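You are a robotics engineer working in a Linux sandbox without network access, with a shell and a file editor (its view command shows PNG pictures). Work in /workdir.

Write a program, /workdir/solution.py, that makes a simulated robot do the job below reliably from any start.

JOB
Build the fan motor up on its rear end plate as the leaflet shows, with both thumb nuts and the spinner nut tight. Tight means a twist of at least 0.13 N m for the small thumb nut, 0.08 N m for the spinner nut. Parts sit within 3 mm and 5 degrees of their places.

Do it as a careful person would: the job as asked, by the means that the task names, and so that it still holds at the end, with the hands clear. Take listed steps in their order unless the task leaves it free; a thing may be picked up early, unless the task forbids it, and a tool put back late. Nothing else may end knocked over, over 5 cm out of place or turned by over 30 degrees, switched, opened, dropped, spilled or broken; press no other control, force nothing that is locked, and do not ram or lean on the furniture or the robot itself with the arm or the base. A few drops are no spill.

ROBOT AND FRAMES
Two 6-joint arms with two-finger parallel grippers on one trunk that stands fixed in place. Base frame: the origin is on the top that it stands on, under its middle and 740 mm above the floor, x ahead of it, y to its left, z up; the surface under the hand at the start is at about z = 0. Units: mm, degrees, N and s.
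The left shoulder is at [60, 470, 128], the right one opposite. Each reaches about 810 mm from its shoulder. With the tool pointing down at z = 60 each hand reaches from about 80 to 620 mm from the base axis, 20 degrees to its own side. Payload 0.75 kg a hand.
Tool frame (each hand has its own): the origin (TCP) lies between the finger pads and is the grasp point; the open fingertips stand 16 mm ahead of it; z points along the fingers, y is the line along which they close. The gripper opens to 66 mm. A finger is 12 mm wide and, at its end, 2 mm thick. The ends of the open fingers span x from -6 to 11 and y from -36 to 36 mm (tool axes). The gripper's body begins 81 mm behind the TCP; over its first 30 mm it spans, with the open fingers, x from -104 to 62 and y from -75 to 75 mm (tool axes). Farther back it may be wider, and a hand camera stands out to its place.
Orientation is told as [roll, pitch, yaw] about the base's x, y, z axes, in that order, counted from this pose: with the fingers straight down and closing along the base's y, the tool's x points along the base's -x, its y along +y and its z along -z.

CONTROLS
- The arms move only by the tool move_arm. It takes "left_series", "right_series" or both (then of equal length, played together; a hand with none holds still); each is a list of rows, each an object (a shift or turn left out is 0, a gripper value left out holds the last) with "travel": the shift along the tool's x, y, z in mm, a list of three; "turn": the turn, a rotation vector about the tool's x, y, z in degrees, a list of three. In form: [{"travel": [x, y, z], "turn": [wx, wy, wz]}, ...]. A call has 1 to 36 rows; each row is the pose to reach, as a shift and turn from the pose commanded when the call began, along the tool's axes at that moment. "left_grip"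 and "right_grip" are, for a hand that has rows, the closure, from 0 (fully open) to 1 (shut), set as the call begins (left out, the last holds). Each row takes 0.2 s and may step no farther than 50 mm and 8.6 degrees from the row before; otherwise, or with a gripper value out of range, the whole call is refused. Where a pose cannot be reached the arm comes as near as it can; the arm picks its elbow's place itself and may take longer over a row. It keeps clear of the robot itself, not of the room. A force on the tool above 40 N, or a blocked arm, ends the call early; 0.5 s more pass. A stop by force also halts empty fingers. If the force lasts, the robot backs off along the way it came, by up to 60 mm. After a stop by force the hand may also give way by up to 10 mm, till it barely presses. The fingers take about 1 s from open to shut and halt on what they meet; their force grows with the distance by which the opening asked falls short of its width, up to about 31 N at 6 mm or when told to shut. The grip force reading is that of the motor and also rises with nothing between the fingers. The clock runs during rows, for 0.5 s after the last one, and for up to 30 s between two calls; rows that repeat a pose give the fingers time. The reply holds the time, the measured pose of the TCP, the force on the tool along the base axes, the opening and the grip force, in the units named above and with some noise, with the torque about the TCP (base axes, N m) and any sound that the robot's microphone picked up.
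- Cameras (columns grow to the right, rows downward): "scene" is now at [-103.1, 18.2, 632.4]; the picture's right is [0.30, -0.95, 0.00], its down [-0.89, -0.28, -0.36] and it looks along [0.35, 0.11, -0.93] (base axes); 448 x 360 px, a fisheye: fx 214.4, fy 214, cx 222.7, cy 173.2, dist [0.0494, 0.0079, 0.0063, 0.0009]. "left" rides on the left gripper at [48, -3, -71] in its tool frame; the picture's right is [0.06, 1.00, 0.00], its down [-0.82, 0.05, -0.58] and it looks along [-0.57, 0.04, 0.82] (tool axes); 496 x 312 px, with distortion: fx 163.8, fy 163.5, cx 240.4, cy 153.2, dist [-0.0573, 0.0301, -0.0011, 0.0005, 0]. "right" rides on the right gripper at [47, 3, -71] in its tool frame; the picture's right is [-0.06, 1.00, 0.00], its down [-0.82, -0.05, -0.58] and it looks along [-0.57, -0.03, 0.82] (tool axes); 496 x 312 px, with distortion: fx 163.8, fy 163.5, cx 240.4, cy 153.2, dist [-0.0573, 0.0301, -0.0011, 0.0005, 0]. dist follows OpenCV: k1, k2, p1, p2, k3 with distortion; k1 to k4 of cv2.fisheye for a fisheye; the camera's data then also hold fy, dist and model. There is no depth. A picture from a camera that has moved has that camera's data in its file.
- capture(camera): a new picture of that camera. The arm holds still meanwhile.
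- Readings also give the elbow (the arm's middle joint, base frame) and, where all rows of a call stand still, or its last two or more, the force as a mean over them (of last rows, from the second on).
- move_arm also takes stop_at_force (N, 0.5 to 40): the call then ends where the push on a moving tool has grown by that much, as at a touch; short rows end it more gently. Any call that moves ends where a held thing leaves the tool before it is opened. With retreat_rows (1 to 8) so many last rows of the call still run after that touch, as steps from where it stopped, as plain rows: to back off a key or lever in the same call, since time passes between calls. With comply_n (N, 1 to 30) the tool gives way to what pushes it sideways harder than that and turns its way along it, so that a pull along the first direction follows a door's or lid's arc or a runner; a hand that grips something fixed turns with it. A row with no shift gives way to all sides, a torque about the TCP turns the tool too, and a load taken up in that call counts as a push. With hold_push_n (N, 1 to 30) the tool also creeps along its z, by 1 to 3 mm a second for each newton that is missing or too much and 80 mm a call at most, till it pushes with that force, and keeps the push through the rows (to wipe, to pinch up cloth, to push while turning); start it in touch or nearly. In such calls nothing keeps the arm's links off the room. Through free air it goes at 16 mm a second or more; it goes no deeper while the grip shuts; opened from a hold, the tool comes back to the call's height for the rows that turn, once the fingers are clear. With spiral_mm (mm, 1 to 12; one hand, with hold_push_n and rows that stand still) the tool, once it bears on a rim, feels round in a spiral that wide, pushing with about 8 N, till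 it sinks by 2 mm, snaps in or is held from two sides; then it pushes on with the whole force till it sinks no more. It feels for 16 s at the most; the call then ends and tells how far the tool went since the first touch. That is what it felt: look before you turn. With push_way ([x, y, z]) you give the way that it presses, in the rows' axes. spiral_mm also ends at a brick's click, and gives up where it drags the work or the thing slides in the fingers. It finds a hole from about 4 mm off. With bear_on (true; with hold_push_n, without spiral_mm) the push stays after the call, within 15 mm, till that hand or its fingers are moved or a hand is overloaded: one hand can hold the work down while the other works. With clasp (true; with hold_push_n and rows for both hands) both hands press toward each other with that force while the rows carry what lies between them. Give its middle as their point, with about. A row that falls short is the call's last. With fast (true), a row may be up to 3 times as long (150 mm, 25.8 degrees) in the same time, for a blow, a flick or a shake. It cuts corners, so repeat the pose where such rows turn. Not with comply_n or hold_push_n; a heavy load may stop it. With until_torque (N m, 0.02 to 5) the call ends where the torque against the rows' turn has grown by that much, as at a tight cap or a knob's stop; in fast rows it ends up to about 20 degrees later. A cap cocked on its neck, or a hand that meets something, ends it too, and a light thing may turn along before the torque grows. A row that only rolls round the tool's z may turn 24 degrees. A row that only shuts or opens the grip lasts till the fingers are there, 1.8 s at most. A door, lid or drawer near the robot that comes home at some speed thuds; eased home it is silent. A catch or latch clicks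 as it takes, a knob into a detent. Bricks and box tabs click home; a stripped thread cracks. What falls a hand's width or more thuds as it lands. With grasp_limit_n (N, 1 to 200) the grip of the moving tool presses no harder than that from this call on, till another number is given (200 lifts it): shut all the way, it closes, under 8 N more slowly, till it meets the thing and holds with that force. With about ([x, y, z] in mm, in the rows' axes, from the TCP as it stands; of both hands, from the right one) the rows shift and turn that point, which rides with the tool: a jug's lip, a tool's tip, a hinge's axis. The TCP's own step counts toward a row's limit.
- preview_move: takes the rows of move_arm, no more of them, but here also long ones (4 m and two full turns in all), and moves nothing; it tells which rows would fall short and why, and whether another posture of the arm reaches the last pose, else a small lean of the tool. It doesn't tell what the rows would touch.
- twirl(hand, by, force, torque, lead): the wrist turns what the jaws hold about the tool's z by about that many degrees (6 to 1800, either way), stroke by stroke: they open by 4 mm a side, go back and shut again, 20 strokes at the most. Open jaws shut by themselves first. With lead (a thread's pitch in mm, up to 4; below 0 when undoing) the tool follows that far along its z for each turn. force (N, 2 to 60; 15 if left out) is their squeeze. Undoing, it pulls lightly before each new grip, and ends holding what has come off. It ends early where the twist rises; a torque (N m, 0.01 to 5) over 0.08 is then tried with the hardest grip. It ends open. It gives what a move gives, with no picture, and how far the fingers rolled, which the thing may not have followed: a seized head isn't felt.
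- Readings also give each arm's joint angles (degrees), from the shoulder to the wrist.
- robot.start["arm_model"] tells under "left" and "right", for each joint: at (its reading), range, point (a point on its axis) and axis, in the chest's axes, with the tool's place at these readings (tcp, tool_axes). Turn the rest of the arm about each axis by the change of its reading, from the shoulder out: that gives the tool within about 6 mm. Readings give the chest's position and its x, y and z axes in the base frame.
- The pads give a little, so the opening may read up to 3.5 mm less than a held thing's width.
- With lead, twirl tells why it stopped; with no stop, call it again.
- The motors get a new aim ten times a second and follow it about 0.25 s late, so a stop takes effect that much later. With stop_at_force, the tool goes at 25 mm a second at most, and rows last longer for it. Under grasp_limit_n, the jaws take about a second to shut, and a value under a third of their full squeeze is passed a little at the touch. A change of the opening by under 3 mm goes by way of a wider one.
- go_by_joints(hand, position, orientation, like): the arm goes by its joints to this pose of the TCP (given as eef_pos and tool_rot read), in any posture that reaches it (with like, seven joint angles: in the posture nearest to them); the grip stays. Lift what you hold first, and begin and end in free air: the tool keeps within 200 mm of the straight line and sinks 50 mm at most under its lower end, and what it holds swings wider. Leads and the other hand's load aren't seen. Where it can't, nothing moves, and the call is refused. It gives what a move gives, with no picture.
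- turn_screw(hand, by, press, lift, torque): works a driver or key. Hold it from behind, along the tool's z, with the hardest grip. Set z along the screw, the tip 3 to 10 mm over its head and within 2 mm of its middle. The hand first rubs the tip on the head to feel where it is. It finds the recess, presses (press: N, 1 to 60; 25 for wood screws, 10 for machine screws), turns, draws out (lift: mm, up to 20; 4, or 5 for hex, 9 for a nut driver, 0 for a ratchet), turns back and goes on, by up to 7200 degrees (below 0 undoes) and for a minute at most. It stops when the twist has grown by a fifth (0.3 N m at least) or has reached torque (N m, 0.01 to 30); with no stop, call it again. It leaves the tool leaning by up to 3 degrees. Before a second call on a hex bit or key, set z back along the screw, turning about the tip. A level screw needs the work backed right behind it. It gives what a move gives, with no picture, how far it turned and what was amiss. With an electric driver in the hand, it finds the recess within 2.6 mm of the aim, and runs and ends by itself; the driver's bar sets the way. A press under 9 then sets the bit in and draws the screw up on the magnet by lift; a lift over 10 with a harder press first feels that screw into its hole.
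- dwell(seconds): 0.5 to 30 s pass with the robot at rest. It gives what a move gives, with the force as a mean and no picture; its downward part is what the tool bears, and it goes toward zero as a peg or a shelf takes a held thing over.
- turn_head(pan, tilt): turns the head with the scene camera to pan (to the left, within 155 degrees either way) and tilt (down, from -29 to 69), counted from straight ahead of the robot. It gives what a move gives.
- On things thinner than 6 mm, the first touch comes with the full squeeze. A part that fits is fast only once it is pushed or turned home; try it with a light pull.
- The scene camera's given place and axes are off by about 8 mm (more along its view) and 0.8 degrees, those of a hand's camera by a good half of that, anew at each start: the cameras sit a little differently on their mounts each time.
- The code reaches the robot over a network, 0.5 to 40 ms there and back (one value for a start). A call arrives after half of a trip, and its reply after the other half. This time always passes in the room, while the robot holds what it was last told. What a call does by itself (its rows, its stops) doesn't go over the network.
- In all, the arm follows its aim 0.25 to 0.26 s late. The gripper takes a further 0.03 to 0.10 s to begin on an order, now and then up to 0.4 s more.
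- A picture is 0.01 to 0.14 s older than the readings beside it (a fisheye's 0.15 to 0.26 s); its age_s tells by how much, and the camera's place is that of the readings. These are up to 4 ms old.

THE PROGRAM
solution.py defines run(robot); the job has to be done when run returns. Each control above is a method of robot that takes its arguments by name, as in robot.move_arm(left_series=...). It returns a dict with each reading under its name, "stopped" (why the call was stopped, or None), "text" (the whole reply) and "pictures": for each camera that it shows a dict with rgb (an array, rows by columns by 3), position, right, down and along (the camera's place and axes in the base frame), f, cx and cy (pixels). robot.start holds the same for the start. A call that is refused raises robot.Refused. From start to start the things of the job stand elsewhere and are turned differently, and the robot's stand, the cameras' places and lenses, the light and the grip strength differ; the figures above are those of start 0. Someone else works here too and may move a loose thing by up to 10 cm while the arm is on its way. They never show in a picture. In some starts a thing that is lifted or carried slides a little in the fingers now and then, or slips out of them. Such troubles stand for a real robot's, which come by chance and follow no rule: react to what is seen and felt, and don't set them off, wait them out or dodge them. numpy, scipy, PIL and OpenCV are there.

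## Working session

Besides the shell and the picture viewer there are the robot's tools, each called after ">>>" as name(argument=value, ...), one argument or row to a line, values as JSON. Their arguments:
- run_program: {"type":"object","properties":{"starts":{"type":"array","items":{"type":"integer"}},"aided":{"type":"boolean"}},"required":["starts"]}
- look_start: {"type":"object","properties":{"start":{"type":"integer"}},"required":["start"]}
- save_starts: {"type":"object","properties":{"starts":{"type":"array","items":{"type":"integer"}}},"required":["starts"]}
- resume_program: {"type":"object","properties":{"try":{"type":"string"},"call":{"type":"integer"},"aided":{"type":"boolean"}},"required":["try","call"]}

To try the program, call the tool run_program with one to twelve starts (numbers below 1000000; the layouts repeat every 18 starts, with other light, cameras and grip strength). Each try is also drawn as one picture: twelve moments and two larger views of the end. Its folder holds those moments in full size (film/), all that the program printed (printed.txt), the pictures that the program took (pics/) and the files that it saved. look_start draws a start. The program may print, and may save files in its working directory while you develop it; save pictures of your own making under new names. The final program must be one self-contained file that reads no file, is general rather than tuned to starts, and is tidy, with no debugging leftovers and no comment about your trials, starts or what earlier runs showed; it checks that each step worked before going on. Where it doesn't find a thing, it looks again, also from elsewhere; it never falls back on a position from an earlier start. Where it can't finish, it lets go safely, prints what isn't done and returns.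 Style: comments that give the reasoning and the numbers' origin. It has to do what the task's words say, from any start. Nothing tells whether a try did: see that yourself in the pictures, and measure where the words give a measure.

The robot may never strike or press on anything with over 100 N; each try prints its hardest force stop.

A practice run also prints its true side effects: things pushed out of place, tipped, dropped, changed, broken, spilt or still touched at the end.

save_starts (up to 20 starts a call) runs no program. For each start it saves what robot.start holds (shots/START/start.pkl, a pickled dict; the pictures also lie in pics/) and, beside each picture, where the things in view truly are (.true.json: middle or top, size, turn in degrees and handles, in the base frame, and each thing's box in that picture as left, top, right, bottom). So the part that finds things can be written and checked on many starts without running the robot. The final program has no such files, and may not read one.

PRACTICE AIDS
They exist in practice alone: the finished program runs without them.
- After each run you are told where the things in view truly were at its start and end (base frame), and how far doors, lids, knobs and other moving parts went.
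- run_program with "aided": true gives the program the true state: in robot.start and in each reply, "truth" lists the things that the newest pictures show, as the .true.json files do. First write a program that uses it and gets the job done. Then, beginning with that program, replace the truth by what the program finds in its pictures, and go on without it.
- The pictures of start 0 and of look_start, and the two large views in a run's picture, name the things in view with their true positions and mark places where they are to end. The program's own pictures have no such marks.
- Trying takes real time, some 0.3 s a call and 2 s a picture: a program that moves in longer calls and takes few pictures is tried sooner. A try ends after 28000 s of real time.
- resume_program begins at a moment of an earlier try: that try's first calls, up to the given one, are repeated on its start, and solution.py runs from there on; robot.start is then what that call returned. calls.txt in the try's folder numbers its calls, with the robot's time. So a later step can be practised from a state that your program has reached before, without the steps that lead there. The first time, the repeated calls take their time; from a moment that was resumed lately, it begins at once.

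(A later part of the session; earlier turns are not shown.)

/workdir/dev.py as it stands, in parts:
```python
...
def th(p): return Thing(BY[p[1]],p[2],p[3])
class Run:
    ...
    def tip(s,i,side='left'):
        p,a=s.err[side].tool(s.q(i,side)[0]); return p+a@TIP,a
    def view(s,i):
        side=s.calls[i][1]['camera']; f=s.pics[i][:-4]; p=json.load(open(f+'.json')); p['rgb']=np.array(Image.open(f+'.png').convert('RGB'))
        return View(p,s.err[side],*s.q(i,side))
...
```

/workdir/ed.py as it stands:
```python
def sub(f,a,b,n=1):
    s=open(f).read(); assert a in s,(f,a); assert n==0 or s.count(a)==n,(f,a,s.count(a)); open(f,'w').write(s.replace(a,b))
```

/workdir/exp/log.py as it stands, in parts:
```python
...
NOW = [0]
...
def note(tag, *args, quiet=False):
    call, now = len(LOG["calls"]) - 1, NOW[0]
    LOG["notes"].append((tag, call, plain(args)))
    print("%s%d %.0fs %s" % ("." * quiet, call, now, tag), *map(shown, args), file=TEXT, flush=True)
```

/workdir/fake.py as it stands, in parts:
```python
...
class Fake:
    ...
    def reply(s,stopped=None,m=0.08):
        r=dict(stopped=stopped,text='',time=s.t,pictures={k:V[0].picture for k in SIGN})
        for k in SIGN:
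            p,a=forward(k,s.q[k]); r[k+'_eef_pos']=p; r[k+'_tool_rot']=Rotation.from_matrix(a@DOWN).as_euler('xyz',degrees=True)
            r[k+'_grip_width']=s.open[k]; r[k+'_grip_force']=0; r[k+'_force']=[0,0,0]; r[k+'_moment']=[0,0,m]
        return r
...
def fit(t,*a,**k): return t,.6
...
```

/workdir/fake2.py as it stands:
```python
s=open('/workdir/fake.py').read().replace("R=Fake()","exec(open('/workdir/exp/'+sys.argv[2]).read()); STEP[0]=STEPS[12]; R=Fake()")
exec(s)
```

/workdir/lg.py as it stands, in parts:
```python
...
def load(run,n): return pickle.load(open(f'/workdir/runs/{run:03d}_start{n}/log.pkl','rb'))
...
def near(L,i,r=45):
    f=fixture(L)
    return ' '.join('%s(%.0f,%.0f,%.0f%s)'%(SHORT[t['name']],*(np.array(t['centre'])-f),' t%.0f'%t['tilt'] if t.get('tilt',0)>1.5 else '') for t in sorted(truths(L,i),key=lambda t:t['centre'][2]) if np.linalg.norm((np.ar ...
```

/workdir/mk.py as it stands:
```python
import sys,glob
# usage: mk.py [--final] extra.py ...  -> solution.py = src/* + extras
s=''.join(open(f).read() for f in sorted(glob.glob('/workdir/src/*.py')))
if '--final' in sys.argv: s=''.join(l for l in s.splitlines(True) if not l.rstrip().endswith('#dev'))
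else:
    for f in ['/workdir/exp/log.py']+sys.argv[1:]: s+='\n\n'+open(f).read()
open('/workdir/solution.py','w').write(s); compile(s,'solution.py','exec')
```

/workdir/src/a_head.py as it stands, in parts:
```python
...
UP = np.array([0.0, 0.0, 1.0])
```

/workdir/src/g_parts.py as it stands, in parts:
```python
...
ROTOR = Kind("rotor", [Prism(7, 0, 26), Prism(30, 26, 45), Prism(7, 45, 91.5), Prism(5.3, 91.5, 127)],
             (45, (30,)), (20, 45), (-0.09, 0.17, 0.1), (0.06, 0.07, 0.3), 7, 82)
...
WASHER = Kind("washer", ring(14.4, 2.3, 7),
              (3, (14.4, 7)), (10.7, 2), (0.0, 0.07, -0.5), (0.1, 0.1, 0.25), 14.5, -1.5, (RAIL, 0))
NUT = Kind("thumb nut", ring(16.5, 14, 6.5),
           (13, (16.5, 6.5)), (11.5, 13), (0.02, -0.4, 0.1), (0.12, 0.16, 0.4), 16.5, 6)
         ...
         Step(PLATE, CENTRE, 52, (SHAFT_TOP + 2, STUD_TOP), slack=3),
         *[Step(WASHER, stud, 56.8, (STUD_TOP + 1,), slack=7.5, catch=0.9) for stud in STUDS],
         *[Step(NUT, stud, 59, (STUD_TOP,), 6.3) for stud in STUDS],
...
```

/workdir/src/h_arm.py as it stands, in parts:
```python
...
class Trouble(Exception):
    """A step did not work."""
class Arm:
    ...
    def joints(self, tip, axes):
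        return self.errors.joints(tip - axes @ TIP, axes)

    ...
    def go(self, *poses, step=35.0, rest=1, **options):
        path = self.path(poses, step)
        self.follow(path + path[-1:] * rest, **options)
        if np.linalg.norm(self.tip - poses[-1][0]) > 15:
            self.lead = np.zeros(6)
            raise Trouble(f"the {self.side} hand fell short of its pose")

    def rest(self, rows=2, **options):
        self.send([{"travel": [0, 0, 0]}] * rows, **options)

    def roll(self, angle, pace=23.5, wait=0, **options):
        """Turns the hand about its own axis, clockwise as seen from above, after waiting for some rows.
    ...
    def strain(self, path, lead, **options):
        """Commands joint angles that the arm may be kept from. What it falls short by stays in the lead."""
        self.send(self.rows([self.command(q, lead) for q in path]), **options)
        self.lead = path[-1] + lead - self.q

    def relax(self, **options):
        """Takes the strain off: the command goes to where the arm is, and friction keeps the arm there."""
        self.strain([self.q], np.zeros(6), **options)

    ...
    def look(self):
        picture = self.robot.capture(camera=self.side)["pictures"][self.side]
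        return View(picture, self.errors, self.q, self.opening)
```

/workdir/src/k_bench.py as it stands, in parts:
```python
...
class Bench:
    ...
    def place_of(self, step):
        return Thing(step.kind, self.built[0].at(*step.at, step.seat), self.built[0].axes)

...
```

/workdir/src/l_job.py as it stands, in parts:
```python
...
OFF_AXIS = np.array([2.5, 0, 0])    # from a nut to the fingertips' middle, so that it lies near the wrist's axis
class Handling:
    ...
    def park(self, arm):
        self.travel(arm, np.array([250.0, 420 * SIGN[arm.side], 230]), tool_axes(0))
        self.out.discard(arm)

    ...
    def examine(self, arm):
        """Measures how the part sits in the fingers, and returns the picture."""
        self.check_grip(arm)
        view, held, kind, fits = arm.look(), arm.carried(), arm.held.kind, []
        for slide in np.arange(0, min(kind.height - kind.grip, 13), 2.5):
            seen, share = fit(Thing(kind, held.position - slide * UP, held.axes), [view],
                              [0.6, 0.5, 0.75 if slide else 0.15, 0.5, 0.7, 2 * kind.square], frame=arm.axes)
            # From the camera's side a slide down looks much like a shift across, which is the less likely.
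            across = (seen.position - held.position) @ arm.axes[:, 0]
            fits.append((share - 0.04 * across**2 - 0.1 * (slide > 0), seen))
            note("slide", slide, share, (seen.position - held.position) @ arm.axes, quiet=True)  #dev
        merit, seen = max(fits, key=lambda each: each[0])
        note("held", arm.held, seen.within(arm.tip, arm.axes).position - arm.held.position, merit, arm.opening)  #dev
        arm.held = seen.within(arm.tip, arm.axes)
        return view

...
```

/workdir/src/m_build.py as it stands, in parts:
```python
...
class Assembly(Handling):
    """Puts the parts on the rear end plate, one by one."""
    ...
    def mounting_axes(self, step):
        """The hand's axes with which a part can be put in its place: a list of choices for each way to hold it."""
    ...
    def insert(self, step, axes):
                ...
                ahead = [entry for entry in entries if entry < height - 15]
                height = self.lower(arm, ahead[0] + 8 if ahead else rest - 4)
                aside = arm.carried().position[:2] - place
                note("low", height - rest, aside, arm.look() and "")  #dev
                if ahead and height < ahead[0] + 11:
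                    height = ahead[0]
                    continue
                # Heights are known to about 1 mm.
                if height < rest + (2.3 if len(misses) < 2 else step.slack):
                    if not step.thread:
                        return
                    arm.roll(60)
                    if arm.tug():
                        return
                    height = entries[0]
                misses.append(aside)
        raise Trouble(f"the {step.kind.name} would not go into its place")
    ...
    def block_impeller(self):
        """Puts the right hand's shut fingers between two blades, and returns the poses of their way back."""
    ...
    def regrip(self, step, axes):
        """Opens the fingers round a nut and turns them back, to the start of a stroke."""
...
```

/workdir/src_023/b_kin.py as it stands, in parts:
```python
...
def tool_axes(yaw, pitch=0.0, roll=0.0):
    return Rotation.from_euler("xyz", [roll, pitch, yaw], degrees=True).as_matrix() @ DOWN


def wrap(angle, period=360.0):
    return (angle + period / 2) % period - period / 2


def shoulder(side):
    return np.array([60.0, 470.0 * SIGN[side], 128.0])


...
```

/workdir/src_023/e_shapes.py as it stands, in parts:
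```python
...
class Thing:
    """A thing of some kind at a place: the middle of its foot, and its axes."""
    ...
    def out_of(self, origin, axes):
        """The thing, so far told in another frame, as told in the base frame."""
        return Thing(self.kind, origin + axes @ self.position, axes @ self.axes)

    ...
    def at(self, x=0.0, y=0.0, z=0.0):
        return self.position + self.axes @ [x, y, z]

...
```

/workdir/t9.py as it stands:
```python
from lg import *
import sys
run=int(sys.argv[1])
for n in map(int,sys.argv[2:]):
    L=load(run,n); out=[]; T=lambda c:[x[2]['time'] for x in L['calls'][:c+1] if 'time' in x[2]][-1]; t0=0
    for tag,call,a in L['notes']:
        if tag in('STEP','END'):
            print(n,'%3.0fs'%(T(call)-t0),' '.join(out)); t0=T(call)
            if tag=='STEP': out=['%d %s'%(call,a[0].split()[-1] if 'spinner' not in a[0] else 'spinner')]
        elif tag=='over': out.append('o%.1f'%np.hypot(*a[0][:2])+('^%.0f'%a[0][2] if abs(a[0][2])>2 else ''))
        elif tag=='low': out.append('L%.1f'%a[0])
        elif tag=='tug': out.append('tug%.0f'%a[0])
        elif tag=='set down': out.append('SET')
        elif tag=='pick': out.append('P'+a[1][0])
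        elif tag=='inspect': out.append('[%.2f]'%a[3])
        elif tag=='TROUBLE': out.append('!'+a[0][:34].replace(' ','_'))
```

View /workdir/v/rotor_side.png

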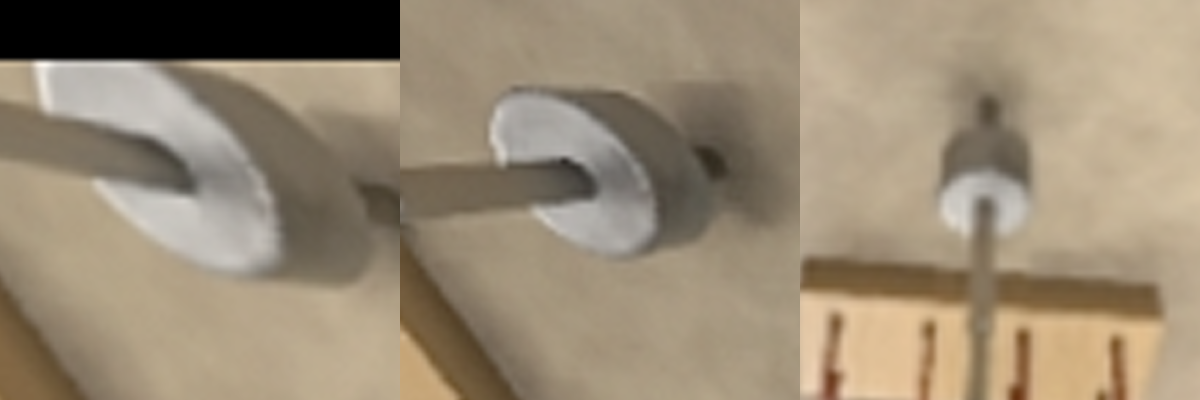

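View /workdir/v/leaf26.png

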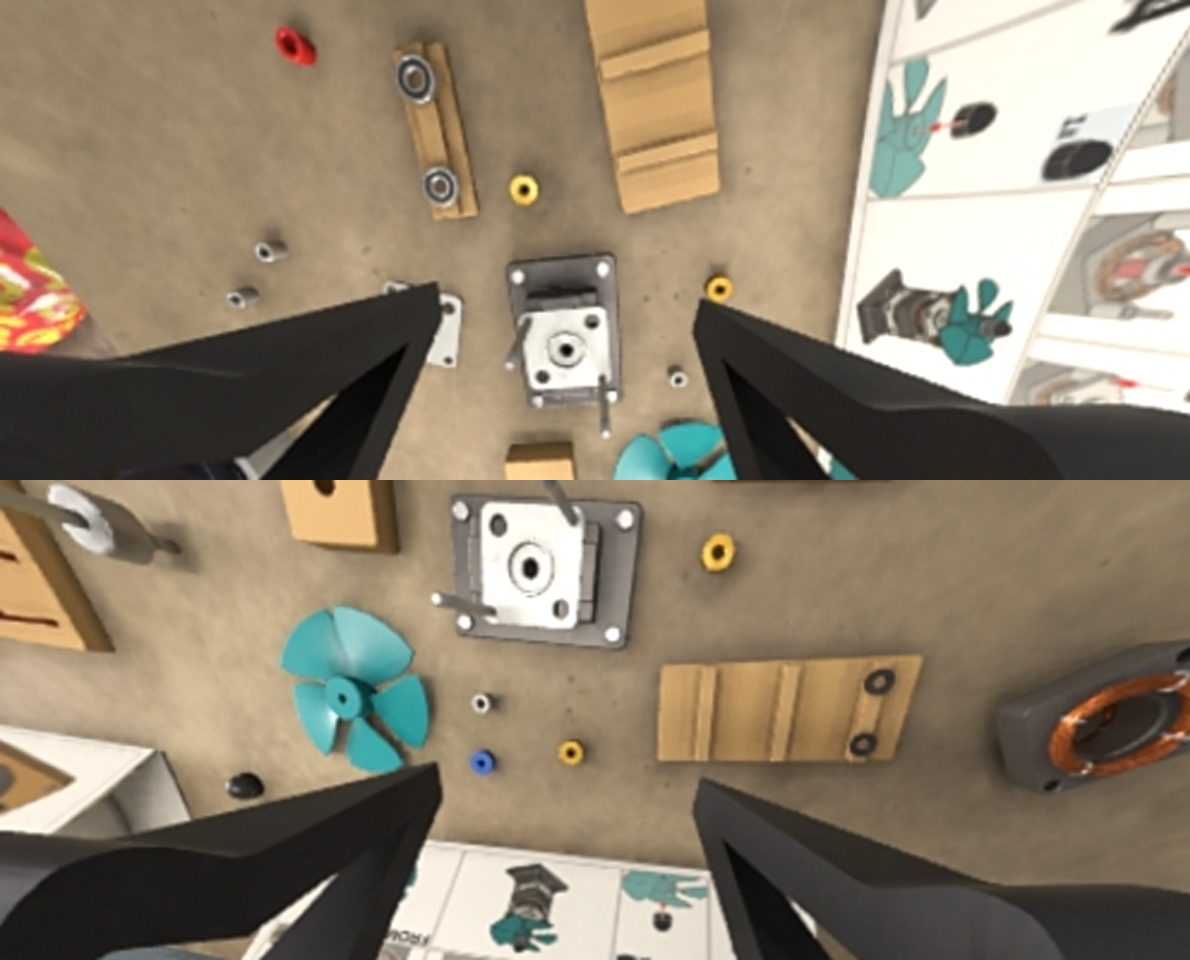

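```bash
cd /workdir
cat > /tmp/e1.py <<'E'
from ed import sub
sub('src/l_job.py','np.arange(0, min(kind.height - kind.grip, 13), 2.5)','np.arange(0, kind.height - kind.grip, 2.5)')
sub('src/m_build.py','(2.3 if len(misses) < 2 else step.slack)','min(2.3 + 0.2 * len(misses), step.slack)')
sub('src/g_parts.py','slack=7.5, catch=0.9','catch=0.9')
E
PYTHONPATH=/workdir python /tmp/e1.py
cat > t30.py <<'E'
from lg import *
import sys
run=int(sys.argv[1])
for n in map(int,sys.argv[2:]):
    L=load(run,n); S=[]; out=[]
    for t,c,a in L['notes']:
        if t=='slide': S.append(a)
        if t=='held':
            name=a[0][1].split()[-1][:4]; best=max(S[1:],key=lambda s:s[1]-.04*s[2][0]**2) if len(S)>1 else None
            m=lambda s:s[1]-.04*s[2][0]**2
            if abs(a[1][2])>1 or m(S[0])<.42 or (best and m(best)>m(S[0])+.03): out.append('%d %s %.2f|%s dz%.1f o%.1f;'%(c,name,m(S[0]),'%.1f:%.2f'%(best[0],m(best)) if best else '',a[1][2],a[3]))
            S=[]
    print(n,' '.join(out))
E
python t30.py 26 0 2 6 7 9 14; python t9.py 26 2 9 14 | grep -v "^[0-9]* *[0-9]*s [0-9]* [a-z]* Pl o[0-9.]* L[-0-9.]* \[[0-9.]*\]$"
```

```text
0 102 plat 0.25|2.5:0.22 dz-0.3 o57.3; 146 bear 0.49|2.5:0.60 dz1.7 o20.8; 221 slee 0.43|2.5:0.50 dz0.0 o10.8; 269 nut 0.35|7.5:0.35 dz-0.0 o16.0; 291 stat 0.41|2.5:0.40 dz0.2 o57.6; 347 roto 0.43|2.5:0.52 dz-0.0 o6.7; 372 roto 0.60|2.5:0.64 dz0.0 o6.7; 374 roto 0.58|2.5:0.62 dz-0.0 o6.7; 459 spac 0.44|2.5:0.48 dz0.0 o12.8; 1126 coll 0.83|2.5:0.87 dz-0.0 o16.7; 1238 nut 0.65|2.5:0.72 dz-0.0 o22.5; 1241 nut 0.54|2.5:0.61 dz0.1 o22.5;
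2 135 slee 0.55|2.5:0.79 dz2.8 o11.1; 267 nut 0.63|2.5:0.69 dz0.0 o22.9; 382 spac 0.40|2.5:0.45 dz0.1 o13.2; 384 spac 0.45|2.5:0.51 dz-0.0 o13.2; 487 slee 0.51|2.5:0.69 dz2.6 o11.1; 532 slee 0.59|2.5:0.62 dz0.0 o11.0; 534 slee 0.41|5.0:0.26 dz-0.0 o11.0; 632 wash 0.53|2.5:0.59 dz-0.0 o13.9; 708 nut 0.39|2.5:0.42 dz0.0 o16.1; 913 nut 0.39|2.5:0.55 dz2.4 o15.9; 915 nut 0.53|2.5:0.58 dz0.0 o15.9; 1195 impe 0.51|2.5:0.72 dz-2.0 o29.1; 1218 impe 0.31|2.5:0.22 dz-0.0 o28.9;
6 393 roto 0.35|7.5:0.36 dz0.0 o5.1; 395 roto 0.39|5.0:0.47 dz0.0 o5.1; 453 roto 0.39|5.0:0.41 dz0.0 o5.1; 487 roto 0.21|12.5:0.24 dz-0.0 o5.1;
7 138 slee 0.58|2.5:0.69 dz2.3 o11.1; 178 slee 0.44|2.5:0.48 dz0.0 o10.8; 224 stat 0.40|2.5:0.42 dz0.1 o57.7; 852 nut 0.38|2.5:0.45 dz0.0 o15.7; 854 nut 0.40|2.5:0.43 dz0.0 o15.7;
9 170 slee 0.58|2.5:0.79 dz2.7 o11.0; 270 slee 0.45|2.5:0.52 dz0.0 o11.0; 355 spac 0.74|2.5:0.83 dz0.1 o12.9; 373 roto 0.67|2.5:0.77 dz-0.0 o6.6; 375 roto 0.48|2.5:0.57 dz0.0 o6.6; 535 slee 0.41|2.5:0.31 dz0.0 o10.8; 574 slee 0.39|2.5:0.31 dz-0.0 o10.4; 576 slee 0.46|2.5:0.57 dz2.2 o10.4; 911 nut 0.48|2.5:0.51 dz0.1 o15.7; 1191 nut 0.76|2.5:0.82 dz0.0 o22.9; 1213 nut 0.68|2.5:0.76 dz0.1 o22.9; 1216 nut 0.51|2.5:0.62 dz1.9 o22.9;
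14 259 slee 0.54|2.5:0.64 dz-0.0 o11.0; 261 slee 0.39|5.0:0.36 dz-0.0 o11.0; 413 spac 0.57|2.5:0.61 dz0.0 o13.1; 546 slee 0.70|2.5:0.82 dz1.8 o11.0; 951 nut 0.34|2.5:0.33 dz-0.0 o15.8; 1144 coll 0.75|2.5:0.79 dz0.0 o17.0; 1187 impe 0.40|2.5:0.37 dz-0.1 o28.9; 1189 impe 0.35|2.5:0.28 dz-0.0 o28.9; 1250 nut 0.62|2.5:0.72 dz1.6 o23.1;
2 149s 
2  37s 90 bearing Pl o0.4 L3.3 o0.2 L2.1 [0.69]
2 102s 119 sleeve Pl SET Pl o0.6 L-1.7 [0.60]
2 111s 256 stator Pl SET Pl o0.4 L49.2 o0.3 L-1.2 [0.48]
2  66s 371 spacer Pl o0.1 L43.6 o0.7 L0.2 [0.75]
2  76s 557 plate Pl SET Pl o0.7 L25.8 o0.4 L-0.2 [0.66]
2  51s 652 washer Pl o0.3 L8.4 o2.0 L0.1 [0.53]
2 330s 694 nut Pr SET Pl o0.0 L-1.0 tug0 [0.68]
2 338s 899 nut Pr SET Pl o1.2^-2 L-1.3 tug3 [0.57]
2  93s 1112 collar Pr SET Pl o0.6 L-0.7 tug7 [0.76]
2  90s 1180 impeller Pl SET Pl o0.2 L0.5 tug7 [0.69]
2 255s 1250 spinner Pl o0.1 L-1.0 tug1 [0.61]
9 151s 
9 101s 90 bearing Pl SET Pl o0.4 L2.7 o0.4 L1.1 [0.75]
9  58s 157 sleeve Pl o0.6 L64.3 o0.6 L-2.4 [0.63]
9 113s 210 sleeve Pl SET Pl !a_sleeve_was_not_where_it_had_been Pl o0.5 L-1.1 [0.50]
9  92s 338 rotor Pl SET Pl o0.8 L0.8 [0.66]
9  82s 501 sleeve Pl SET Pl o0.6 L1.1 [0.55]
9  51s 597 plate Pl o0.7 L25.8 o0.3 L-0.1 [0.69]
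9 316s 700 nut Pl o0.4 L-0.5 tug0 [0.70]
9 252s 895 nut Pl o0.6 L-0.5 tug0 [0.59]
9  50s 1058 collar Pl o0.6 L0.5 tug6 [0.78]
9 100s 1104 impeller Pr SET Pl o0.3 L1.8 tug6 [0.64]
9 278s 1179 spinner Pr SET Pl o0.6 L-0.4 tug1 [0.59]
14 151s 
14 152s 90 bearing Pl SET Pl SET Pl o0.2 L2.8 o0.0 L2.8 o0.6 L2.8 [0.79]
14 102s 289 stator Pl SET Pl o0.2 L-0.5 [0.63]
14  95s 569 plate Pl SET Pl o0.7 L24.5 o0.1 L0.4 [0.75]
14 388s 701 nut Pr SET Pl o0.5 L-1.2 tug0 [0.68]
14 303s 933 nut Pr SET Pl o0.3 L-1.8 tug0 [0.64]
14  50s 1128 collar Pl o0.7 L-0.1 tug3 [0.81]
14  90s 1173 impeller Pr SET Pl o0.4 L-1.1 tug4 [0.64]
14 233s 1237 spinner Pl o0.5 L0.1 tug1 [0.63]
```

```bash
cd /workdir; cat > /tmp/e1.py <<'E'
from ed import sub
sub('src/l_job.py','for slide in np.arange(0, kind.height - kind.grip, 2.5):','for slide in [0, *np.arange(5, kind.height - kind.grip, 2.5)]:')
E
PYTHONPATH=/workdir python /tmp/e1.py
cat > t31.py <<'E'
from dev import *
R=Run(26,6)
for t,c,a in R.notes:
    if t=='held' and c in(188,393,395):
        v=R.view(c); tip,ax=R.tip(c); held=th(a[0]).out_of(tip,ax); t0=time.time(); out=[]
        for slide in [0,*np.arange(5,45,2.5)]:
            seen,share=fit(Thing(ROTOR,held.position-slide*UP,held.axes),[v],[0.6,0.5,0.75 if slide else .15,.5,.7,0],frame=ax)
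            out.append('%.0f:%.2f'%(slide,share-.04*((seen.position-held.position)@ax[:,0])**2))
        print(c,' '.join(out),time.time()-t0)
E
python t31.py
cat > exp/brake.py <<'E'
def true_of(arm, name, near, r=12):
    ts = [t for t in arm.reply.get("truth") or [] if t["name"] == name and np.linalg.norm(np.array(t["centre"][:2]) - near[:2]) < r and t["centre"][2] > 60]
    return (*ts[0]["centre"], ts[0]["yaw"], ts[0].get("tilt", 0)) if ts else (np.nan,) * 5


def phase(job):
    place = job.bench.built[0].position
    return true_of(job.left, "spinner nut", place)[3] - true_of(job.left, "motor rotor", place)[3]


def push(arm, way):
    """Strains in a few steps; returns the mean force."""
    q0, q = arm.q, arm.joints(arm.tip + way, arm.axes)
    arm.strain([q0 + (q - q0) * k for k in (0.3, 0.6, 0.85, 1, 1, 1)], np.zeros(6))
    return np.array(arm.reply[arm.side + "_force"])


def fasten(self, step):
    arm, right, fx = self.left, self.right, self.bench.built[0]
    arm.look()
    state = {"left": 2160 - 59.5, "last": phase(self)}

    def track(turned):
        now = phase(self)
        if np.isfinite(now) and np.isfinite(state["last"]):
            state["left"] += wrap(now - state["last"] + turned / 2) - turned / 2
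        state["last"] = now
        return state["left"]
    way_back = self.block_impeller()
    home = right.tip, right.axes
    axes = self.mounting_axes(step)[0][0]
    for k in range(10):
        self.regrip(step, axes)
        if k == 0:
            arm.look()
        arm.roll(288, pace=21, wait=2, opening=step.kind.width - 8)
        note("down", track(288), true_of(arm, "spinner nut", fx.position))
        if state["left"] < 30 and k > 6:
            break
    inward = (shoulder("left") - fx.position) * [1, 1, 0]
    inward /= np.linalg.norm(inward)
    toward = (fx.position - right.tip) * [1, 1, 0]
    toward /= np.linalg.norm(toward)
    mid = np.degrees(np.arctan2(-inward[1], -inward[0])) + 90

    def stroke(side=0, down=0, radial=0, blade=0, sweep=60):
        axes = tool_axes(mid + sweep / 2)
        self.regrip(step, axes)
        off = arm.tip - self.bench.place_of(step).at(z=3.5) - self.bias - axes @ OFF_AXIS
        arm.rest(1, opening=0)
        before, FL, FR, r0 = state["left"], 0, 0, right.tip
        try:
            if radial or blade:
                FR = push(right, radial * toward - blade * UP)
            if side or down:
                FL = push(arm, side * inward - down * UP)
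            ms = [arm.roll(sweep * 0.7, pace=8)] + [arm.roll(sweep * 0.1) for _ in range(3)]
        except Trouble as t:
            ms = str(t)[:40]
        note("B", (side, down, radial, blade, sweep), before, track(sweep), ms, FL, FR, right.tip - r0, off, arm.opening,
             [true_of(arm, name, fx.position)[4] for name in ("motor rotor", "fan impeller")], true_of(arm, "fan impeller", fx.position)[3])
        if radial >= 24 or blade >= 16:
            arm.look(); right.look()
        arm.relax()
        if radial or blade:
            right.relax()

    def left_down():
        for down in (12, 24, 34):
            stroke(down=down)
        stroke(down=34, sweep=-30)

    def left_side():
        for side, down in ((10, 0), (17, 0), (24, 0), (24, 18)):
            stroke(side, down)
        stroke(24, 18, sweep=-30)

    def right_radial():
        for radial, side, down in ((10, 0, 0), (17, 0, 0), (24, 0, 0), (32, 0, 0), (24, 10, 15)):
            stroke(side, down, radial)
        stroke(10, 15, 24, sweep=-30)

    def right_blade():
        for blade in (10, 20):
            stroke(radial=14, blade=blade)
    stroke()
    order = int(fx.position[1] / 50) % 3
    for mechanism in [(left_down, left_side, right_radial, right_blade), (left_down, right_radial, left_side, right_blade), (left_down, right_blade, right_radial, left_side)][order]:
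        mechanism()
    arm.rest(3, opening=step.kind.width + 7)
    right.go(*way_back)
    self.park(right)


def attempt(self, step, attempt=Assembly.attempt):
    if NOW[0] > 1500:
        raise Trouble("dev time limit")
    if step.kind not in (WASHER, NUT):
        attempt(self, step)


Assembly.fasten, Assembly.attempt = fasten, attempt
E
python mk.py exp/brake.py; timeout 500 python fake2.py 10 brake.py 2>&1 | tail -8 | cut -c1-600; grep " B \| down" /tmp/fake10/log.txt | cut -c1-200 | tail -5
```

```text
188 0:0.68 5:0.57 8:0.52 10:0.51 12:0.45 15:0.45 18:0.47 20:0.47 22:0.46 25:0.44 28:0.43 30:0.34 32:0.32 35:0.28 38:0.14 40:0.17 42:0.22 0.14037466049194336
393 0:0.35 5:0.35 8:0.36 10:0.29 12:0.29 15:0.45 18:0.49 20:0.50 22:0.50 25:0.63 28:0.61 30:0.64 32:0.67 35:0.62 38:0.55 40:0.27 42:0.46 0.1144096851348877
395 0:0.39 5:0.47 8:0.43 10:0.40 12:0.38 15:0.37 18:0.37 20:0.44 22:0.56 25:0.62 28:0.67 30:0.64 32:0.64 35:0.51 38:0.35 40:0.45 42:0.42 0.12463235855102539
10 time 965 calls 827 cpu 24 near: {('spinner nut', 'blocker', 'right'): -3.3, ('spinner nut', 'B', 'left'): -5.4, ('spinner nut', 'resettle', 'left'): -5.6, ('spinner nut', 'resettle', 'right'): -30.0, ('spinner nut', 'B', 'right'): -29.9} odd: {}
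779 906s B [24 0 0 0 60] 2100.50 2100.50 [0.28 0.28 0.28 0.28] [0 0 0] 0 [0. 0. 0.] [ 0.   -0.   -0.02] 23.00 [nan nan] nan
788 917s B [24 18 0 0 60] 2100.50 2100.50 [0.28 0.28 0.28 0.28] [0 0 0] 0 [0. 0. 0.] [ 0.   -0.   -0.02] 23.00 [nan nan] nan
797 928s B [24 18 0 0 -30] 2100.50 2100.50 [0.08 0.08 0.08 0.08] [0 0 0] 0 [0. 0. 0.] [ 0.   -0.   -0.02] 23.00 [nan nan] nan
806 938s B [0 0 14 10 60] 2100.50 2100.50 [0.28 0.28 0.28 0.28] 0 [0 0 0] [ 2.91 11.56 -6.22] [ 0.   -0.   -0.02] 23.00 [nan nan] nan
815 949s B [0 0 14 20 60] 2100.50 2100.50 [0.28 0.28 0.28 0.28] 0 [0 0 0] [  2.62  11.39 -17.03] [-0.01  0.01 -0.02] 23.00 [nan nan] nan
```

```bash
cd /workdir; ls; ls runs 2>/dev/null | tail -5; cat exp/brake.py; wc -l src/*.py
```

```text
ba0.py
dev.py
devfit.py
ed.py
exp
fake.py
fake2.py
fit0.py
kin.py
lg.py
mk.py
pics
runs
shots
solution.py
src
src_023
start0
t1.py
t10.py
t11.py
t12.py
t13.py
t14.py
t15.py
t16.py
t17.py
t18.py
t19.py
t2.py
t20.py
t21.py
t22.py
t23.py
t24.py
t25.py
t26.py
t27.py
t28.py
t29.py
t3.py
t30.py
t31.py
t4.py
t5.py
t6.py
t7.py
t8.py
t9.py
tools.py
v
026_start14
026_start2
026_start6
026_start7
026_start9
def true_of(arm, name, near, r=12):
    ts = [t for t in arm.reply.get("truth") or [] if t["name"] == name and np.linalg.norm(np.array(t["centre"][:2]) - near[:2]) < r and t["centre"][2] > 60]
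    return (*ts[0]["centre"], ts[0]["yaw"], ts[0].get("tilt", 0)) if ts else (np.nan,) * 5


def phase(job):
    place = job.bench.built[0].position
    return true_of(job.left, "spinner nut", place)[3] - true_of(job.left, "motor rotor", place)[3]


def push(arm, way):
    """Strains in a few steps; returns the mean force."""
    q0, q = arm.q, arm.joints(arm.tip + way, arm.axes)
    arm.strain([q0 + (q - q0) * k for k in (0.3, 0.6, 0.85, 1, 1, 1)], np.zeros(6))
    return np.array(arm.reply[arm.side + "_force"])


def fasten(self, step):
    arm, right, fx = self.left, self.right, self.bench.built[0]
    arm.look()
    state = {"left": 2160 - 59.5, "last": phase(self)}

    def track(turned):
        now = phase(self)
        if np.isfinite(now) and np.isfinite(state["last"]):
            state["left"] += wrap(now - state["last"] + turned / 2) - turned / 2
        state["last"] = now
        return state["left"]
    way_back = self.block_impeller()
    home = right.tip, right.axes
    axes = self.mounting_axes(step)[0][0]
    for k in range(10):
        self.regrip(step, axes)
        if k == 0:
            arm.look()
        arm.roll(288, pace=21, wait=2, opening=step.kind.width - 8)
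        note("down", track(288), true_of(arm, "spinner nut", fx.position))
        if state["left"] < 30 and k > 6:
            break
    inward = (shoulder("left") - fx.position) * [1, 1, 0]
    inward /= np.linalg.norm(inward)
    toward = (fx.position - right.tip) * [1, 1, 0]
    toward /= np.linalg.norm(toward)
    mid = np.degrees(np.arctan2(-inward[1], -inward[0])) + 90

    def stroke(side=0, down=0, radial=0, blade=0, sweep=60):
        axes = tool_axes(mid + sweep / 2)
        self.regrip(step, axes)
        off = arm.tip - self.bench.place_of(step).at(z=3.5) - self.bias - axes @ OFF_AXIS
        arm.rest(1, opening=0)
        before, FL, FR, r0 = state["left"], 0, 0, right.tip
        try:
            if radial or blade:
                FR = push(right, radial * toward - blade * UP)
            if side or down:
                FL = push(arm, side * inward - down * UP)
            ms = [arm.roll(sweep * 0.7, pace=8)] + [arm.roll(sweep * 0.1) for _ in range(3)]
        except Trouble as t:
            ms = str(t)[:40]
        note("B", (side, down, radial, blade, sweep), before, track(sweep), ms, FL, FR, right.tip - r0, off, arm.opening,
             [true_of(arm, name, fx.position)[4] for name in ("motor rotor", "fan impeller")], true_of(arm, "fan impeller", fx.position)[3])
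        if radial >= 24 or blade >= 16:
            arm.look(); right.look()
        arm.relax()
        if radial or blade:
            right.relax()

    def left_down():
        for down in (12, 24, 34):
            stroke(down=down)
        stroke(down=34, sweep=-30)

    def left_side():
        for side, down in ((10, 0), (17, 0), (24, 0), (24, 18)):
            stroke(side, down)
        stroke(24, 18, sweep=-30)

    def right_radial():
        for radial, side, down in ((10, 0, 0), (17, 0, 0), (24, 0, 0), (32, 0, 0), (24, 10, 15)):
            stroke(side, down, radial)
        stroke(10, 15, 24, sweep=-30)

    def right_blade():
        for blade in (10, 20):
            stroke(radial=14, blade=blade)
    stroke()
    order = int(fx.position[1] / 50) % 3
    for mechanism in [(left_down, left_side, right_radial, right_blade), (left_down, right_radial, left_side, right_blade), (left_down, right_blade, right_radial, left_side)][order]:
        mechanism()
    arm.rest(3, opening=step.kind.width + 7)
    right.go(*way_back)
    self.park(right)


def attempt(self, step, attempt=Assembly.attempt):
    if NOW[0] > 1500:
        raise Trouble("dev time limit")
    if step.kind not in (WASHER, NUT):
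        attempt(self, step)


Assembly.fasten, Assembly.attempt = fasten, attempt
   11 src/a_head.py
  115 src/b_kin.py
   97 src/c_view.py
  140 src/d_calib.py
  158 src/e_shapes.py
   90 src/f_edges.py
   98 src/g_parts.py
  211 src/h_arm.py
   38 src/i_room.py
  166 src/j_find.py
  133 src/k_bench.py
  303 src/l_job.py
  292 src/m_build.py
   16 src/n_run.py
 1868 total
```

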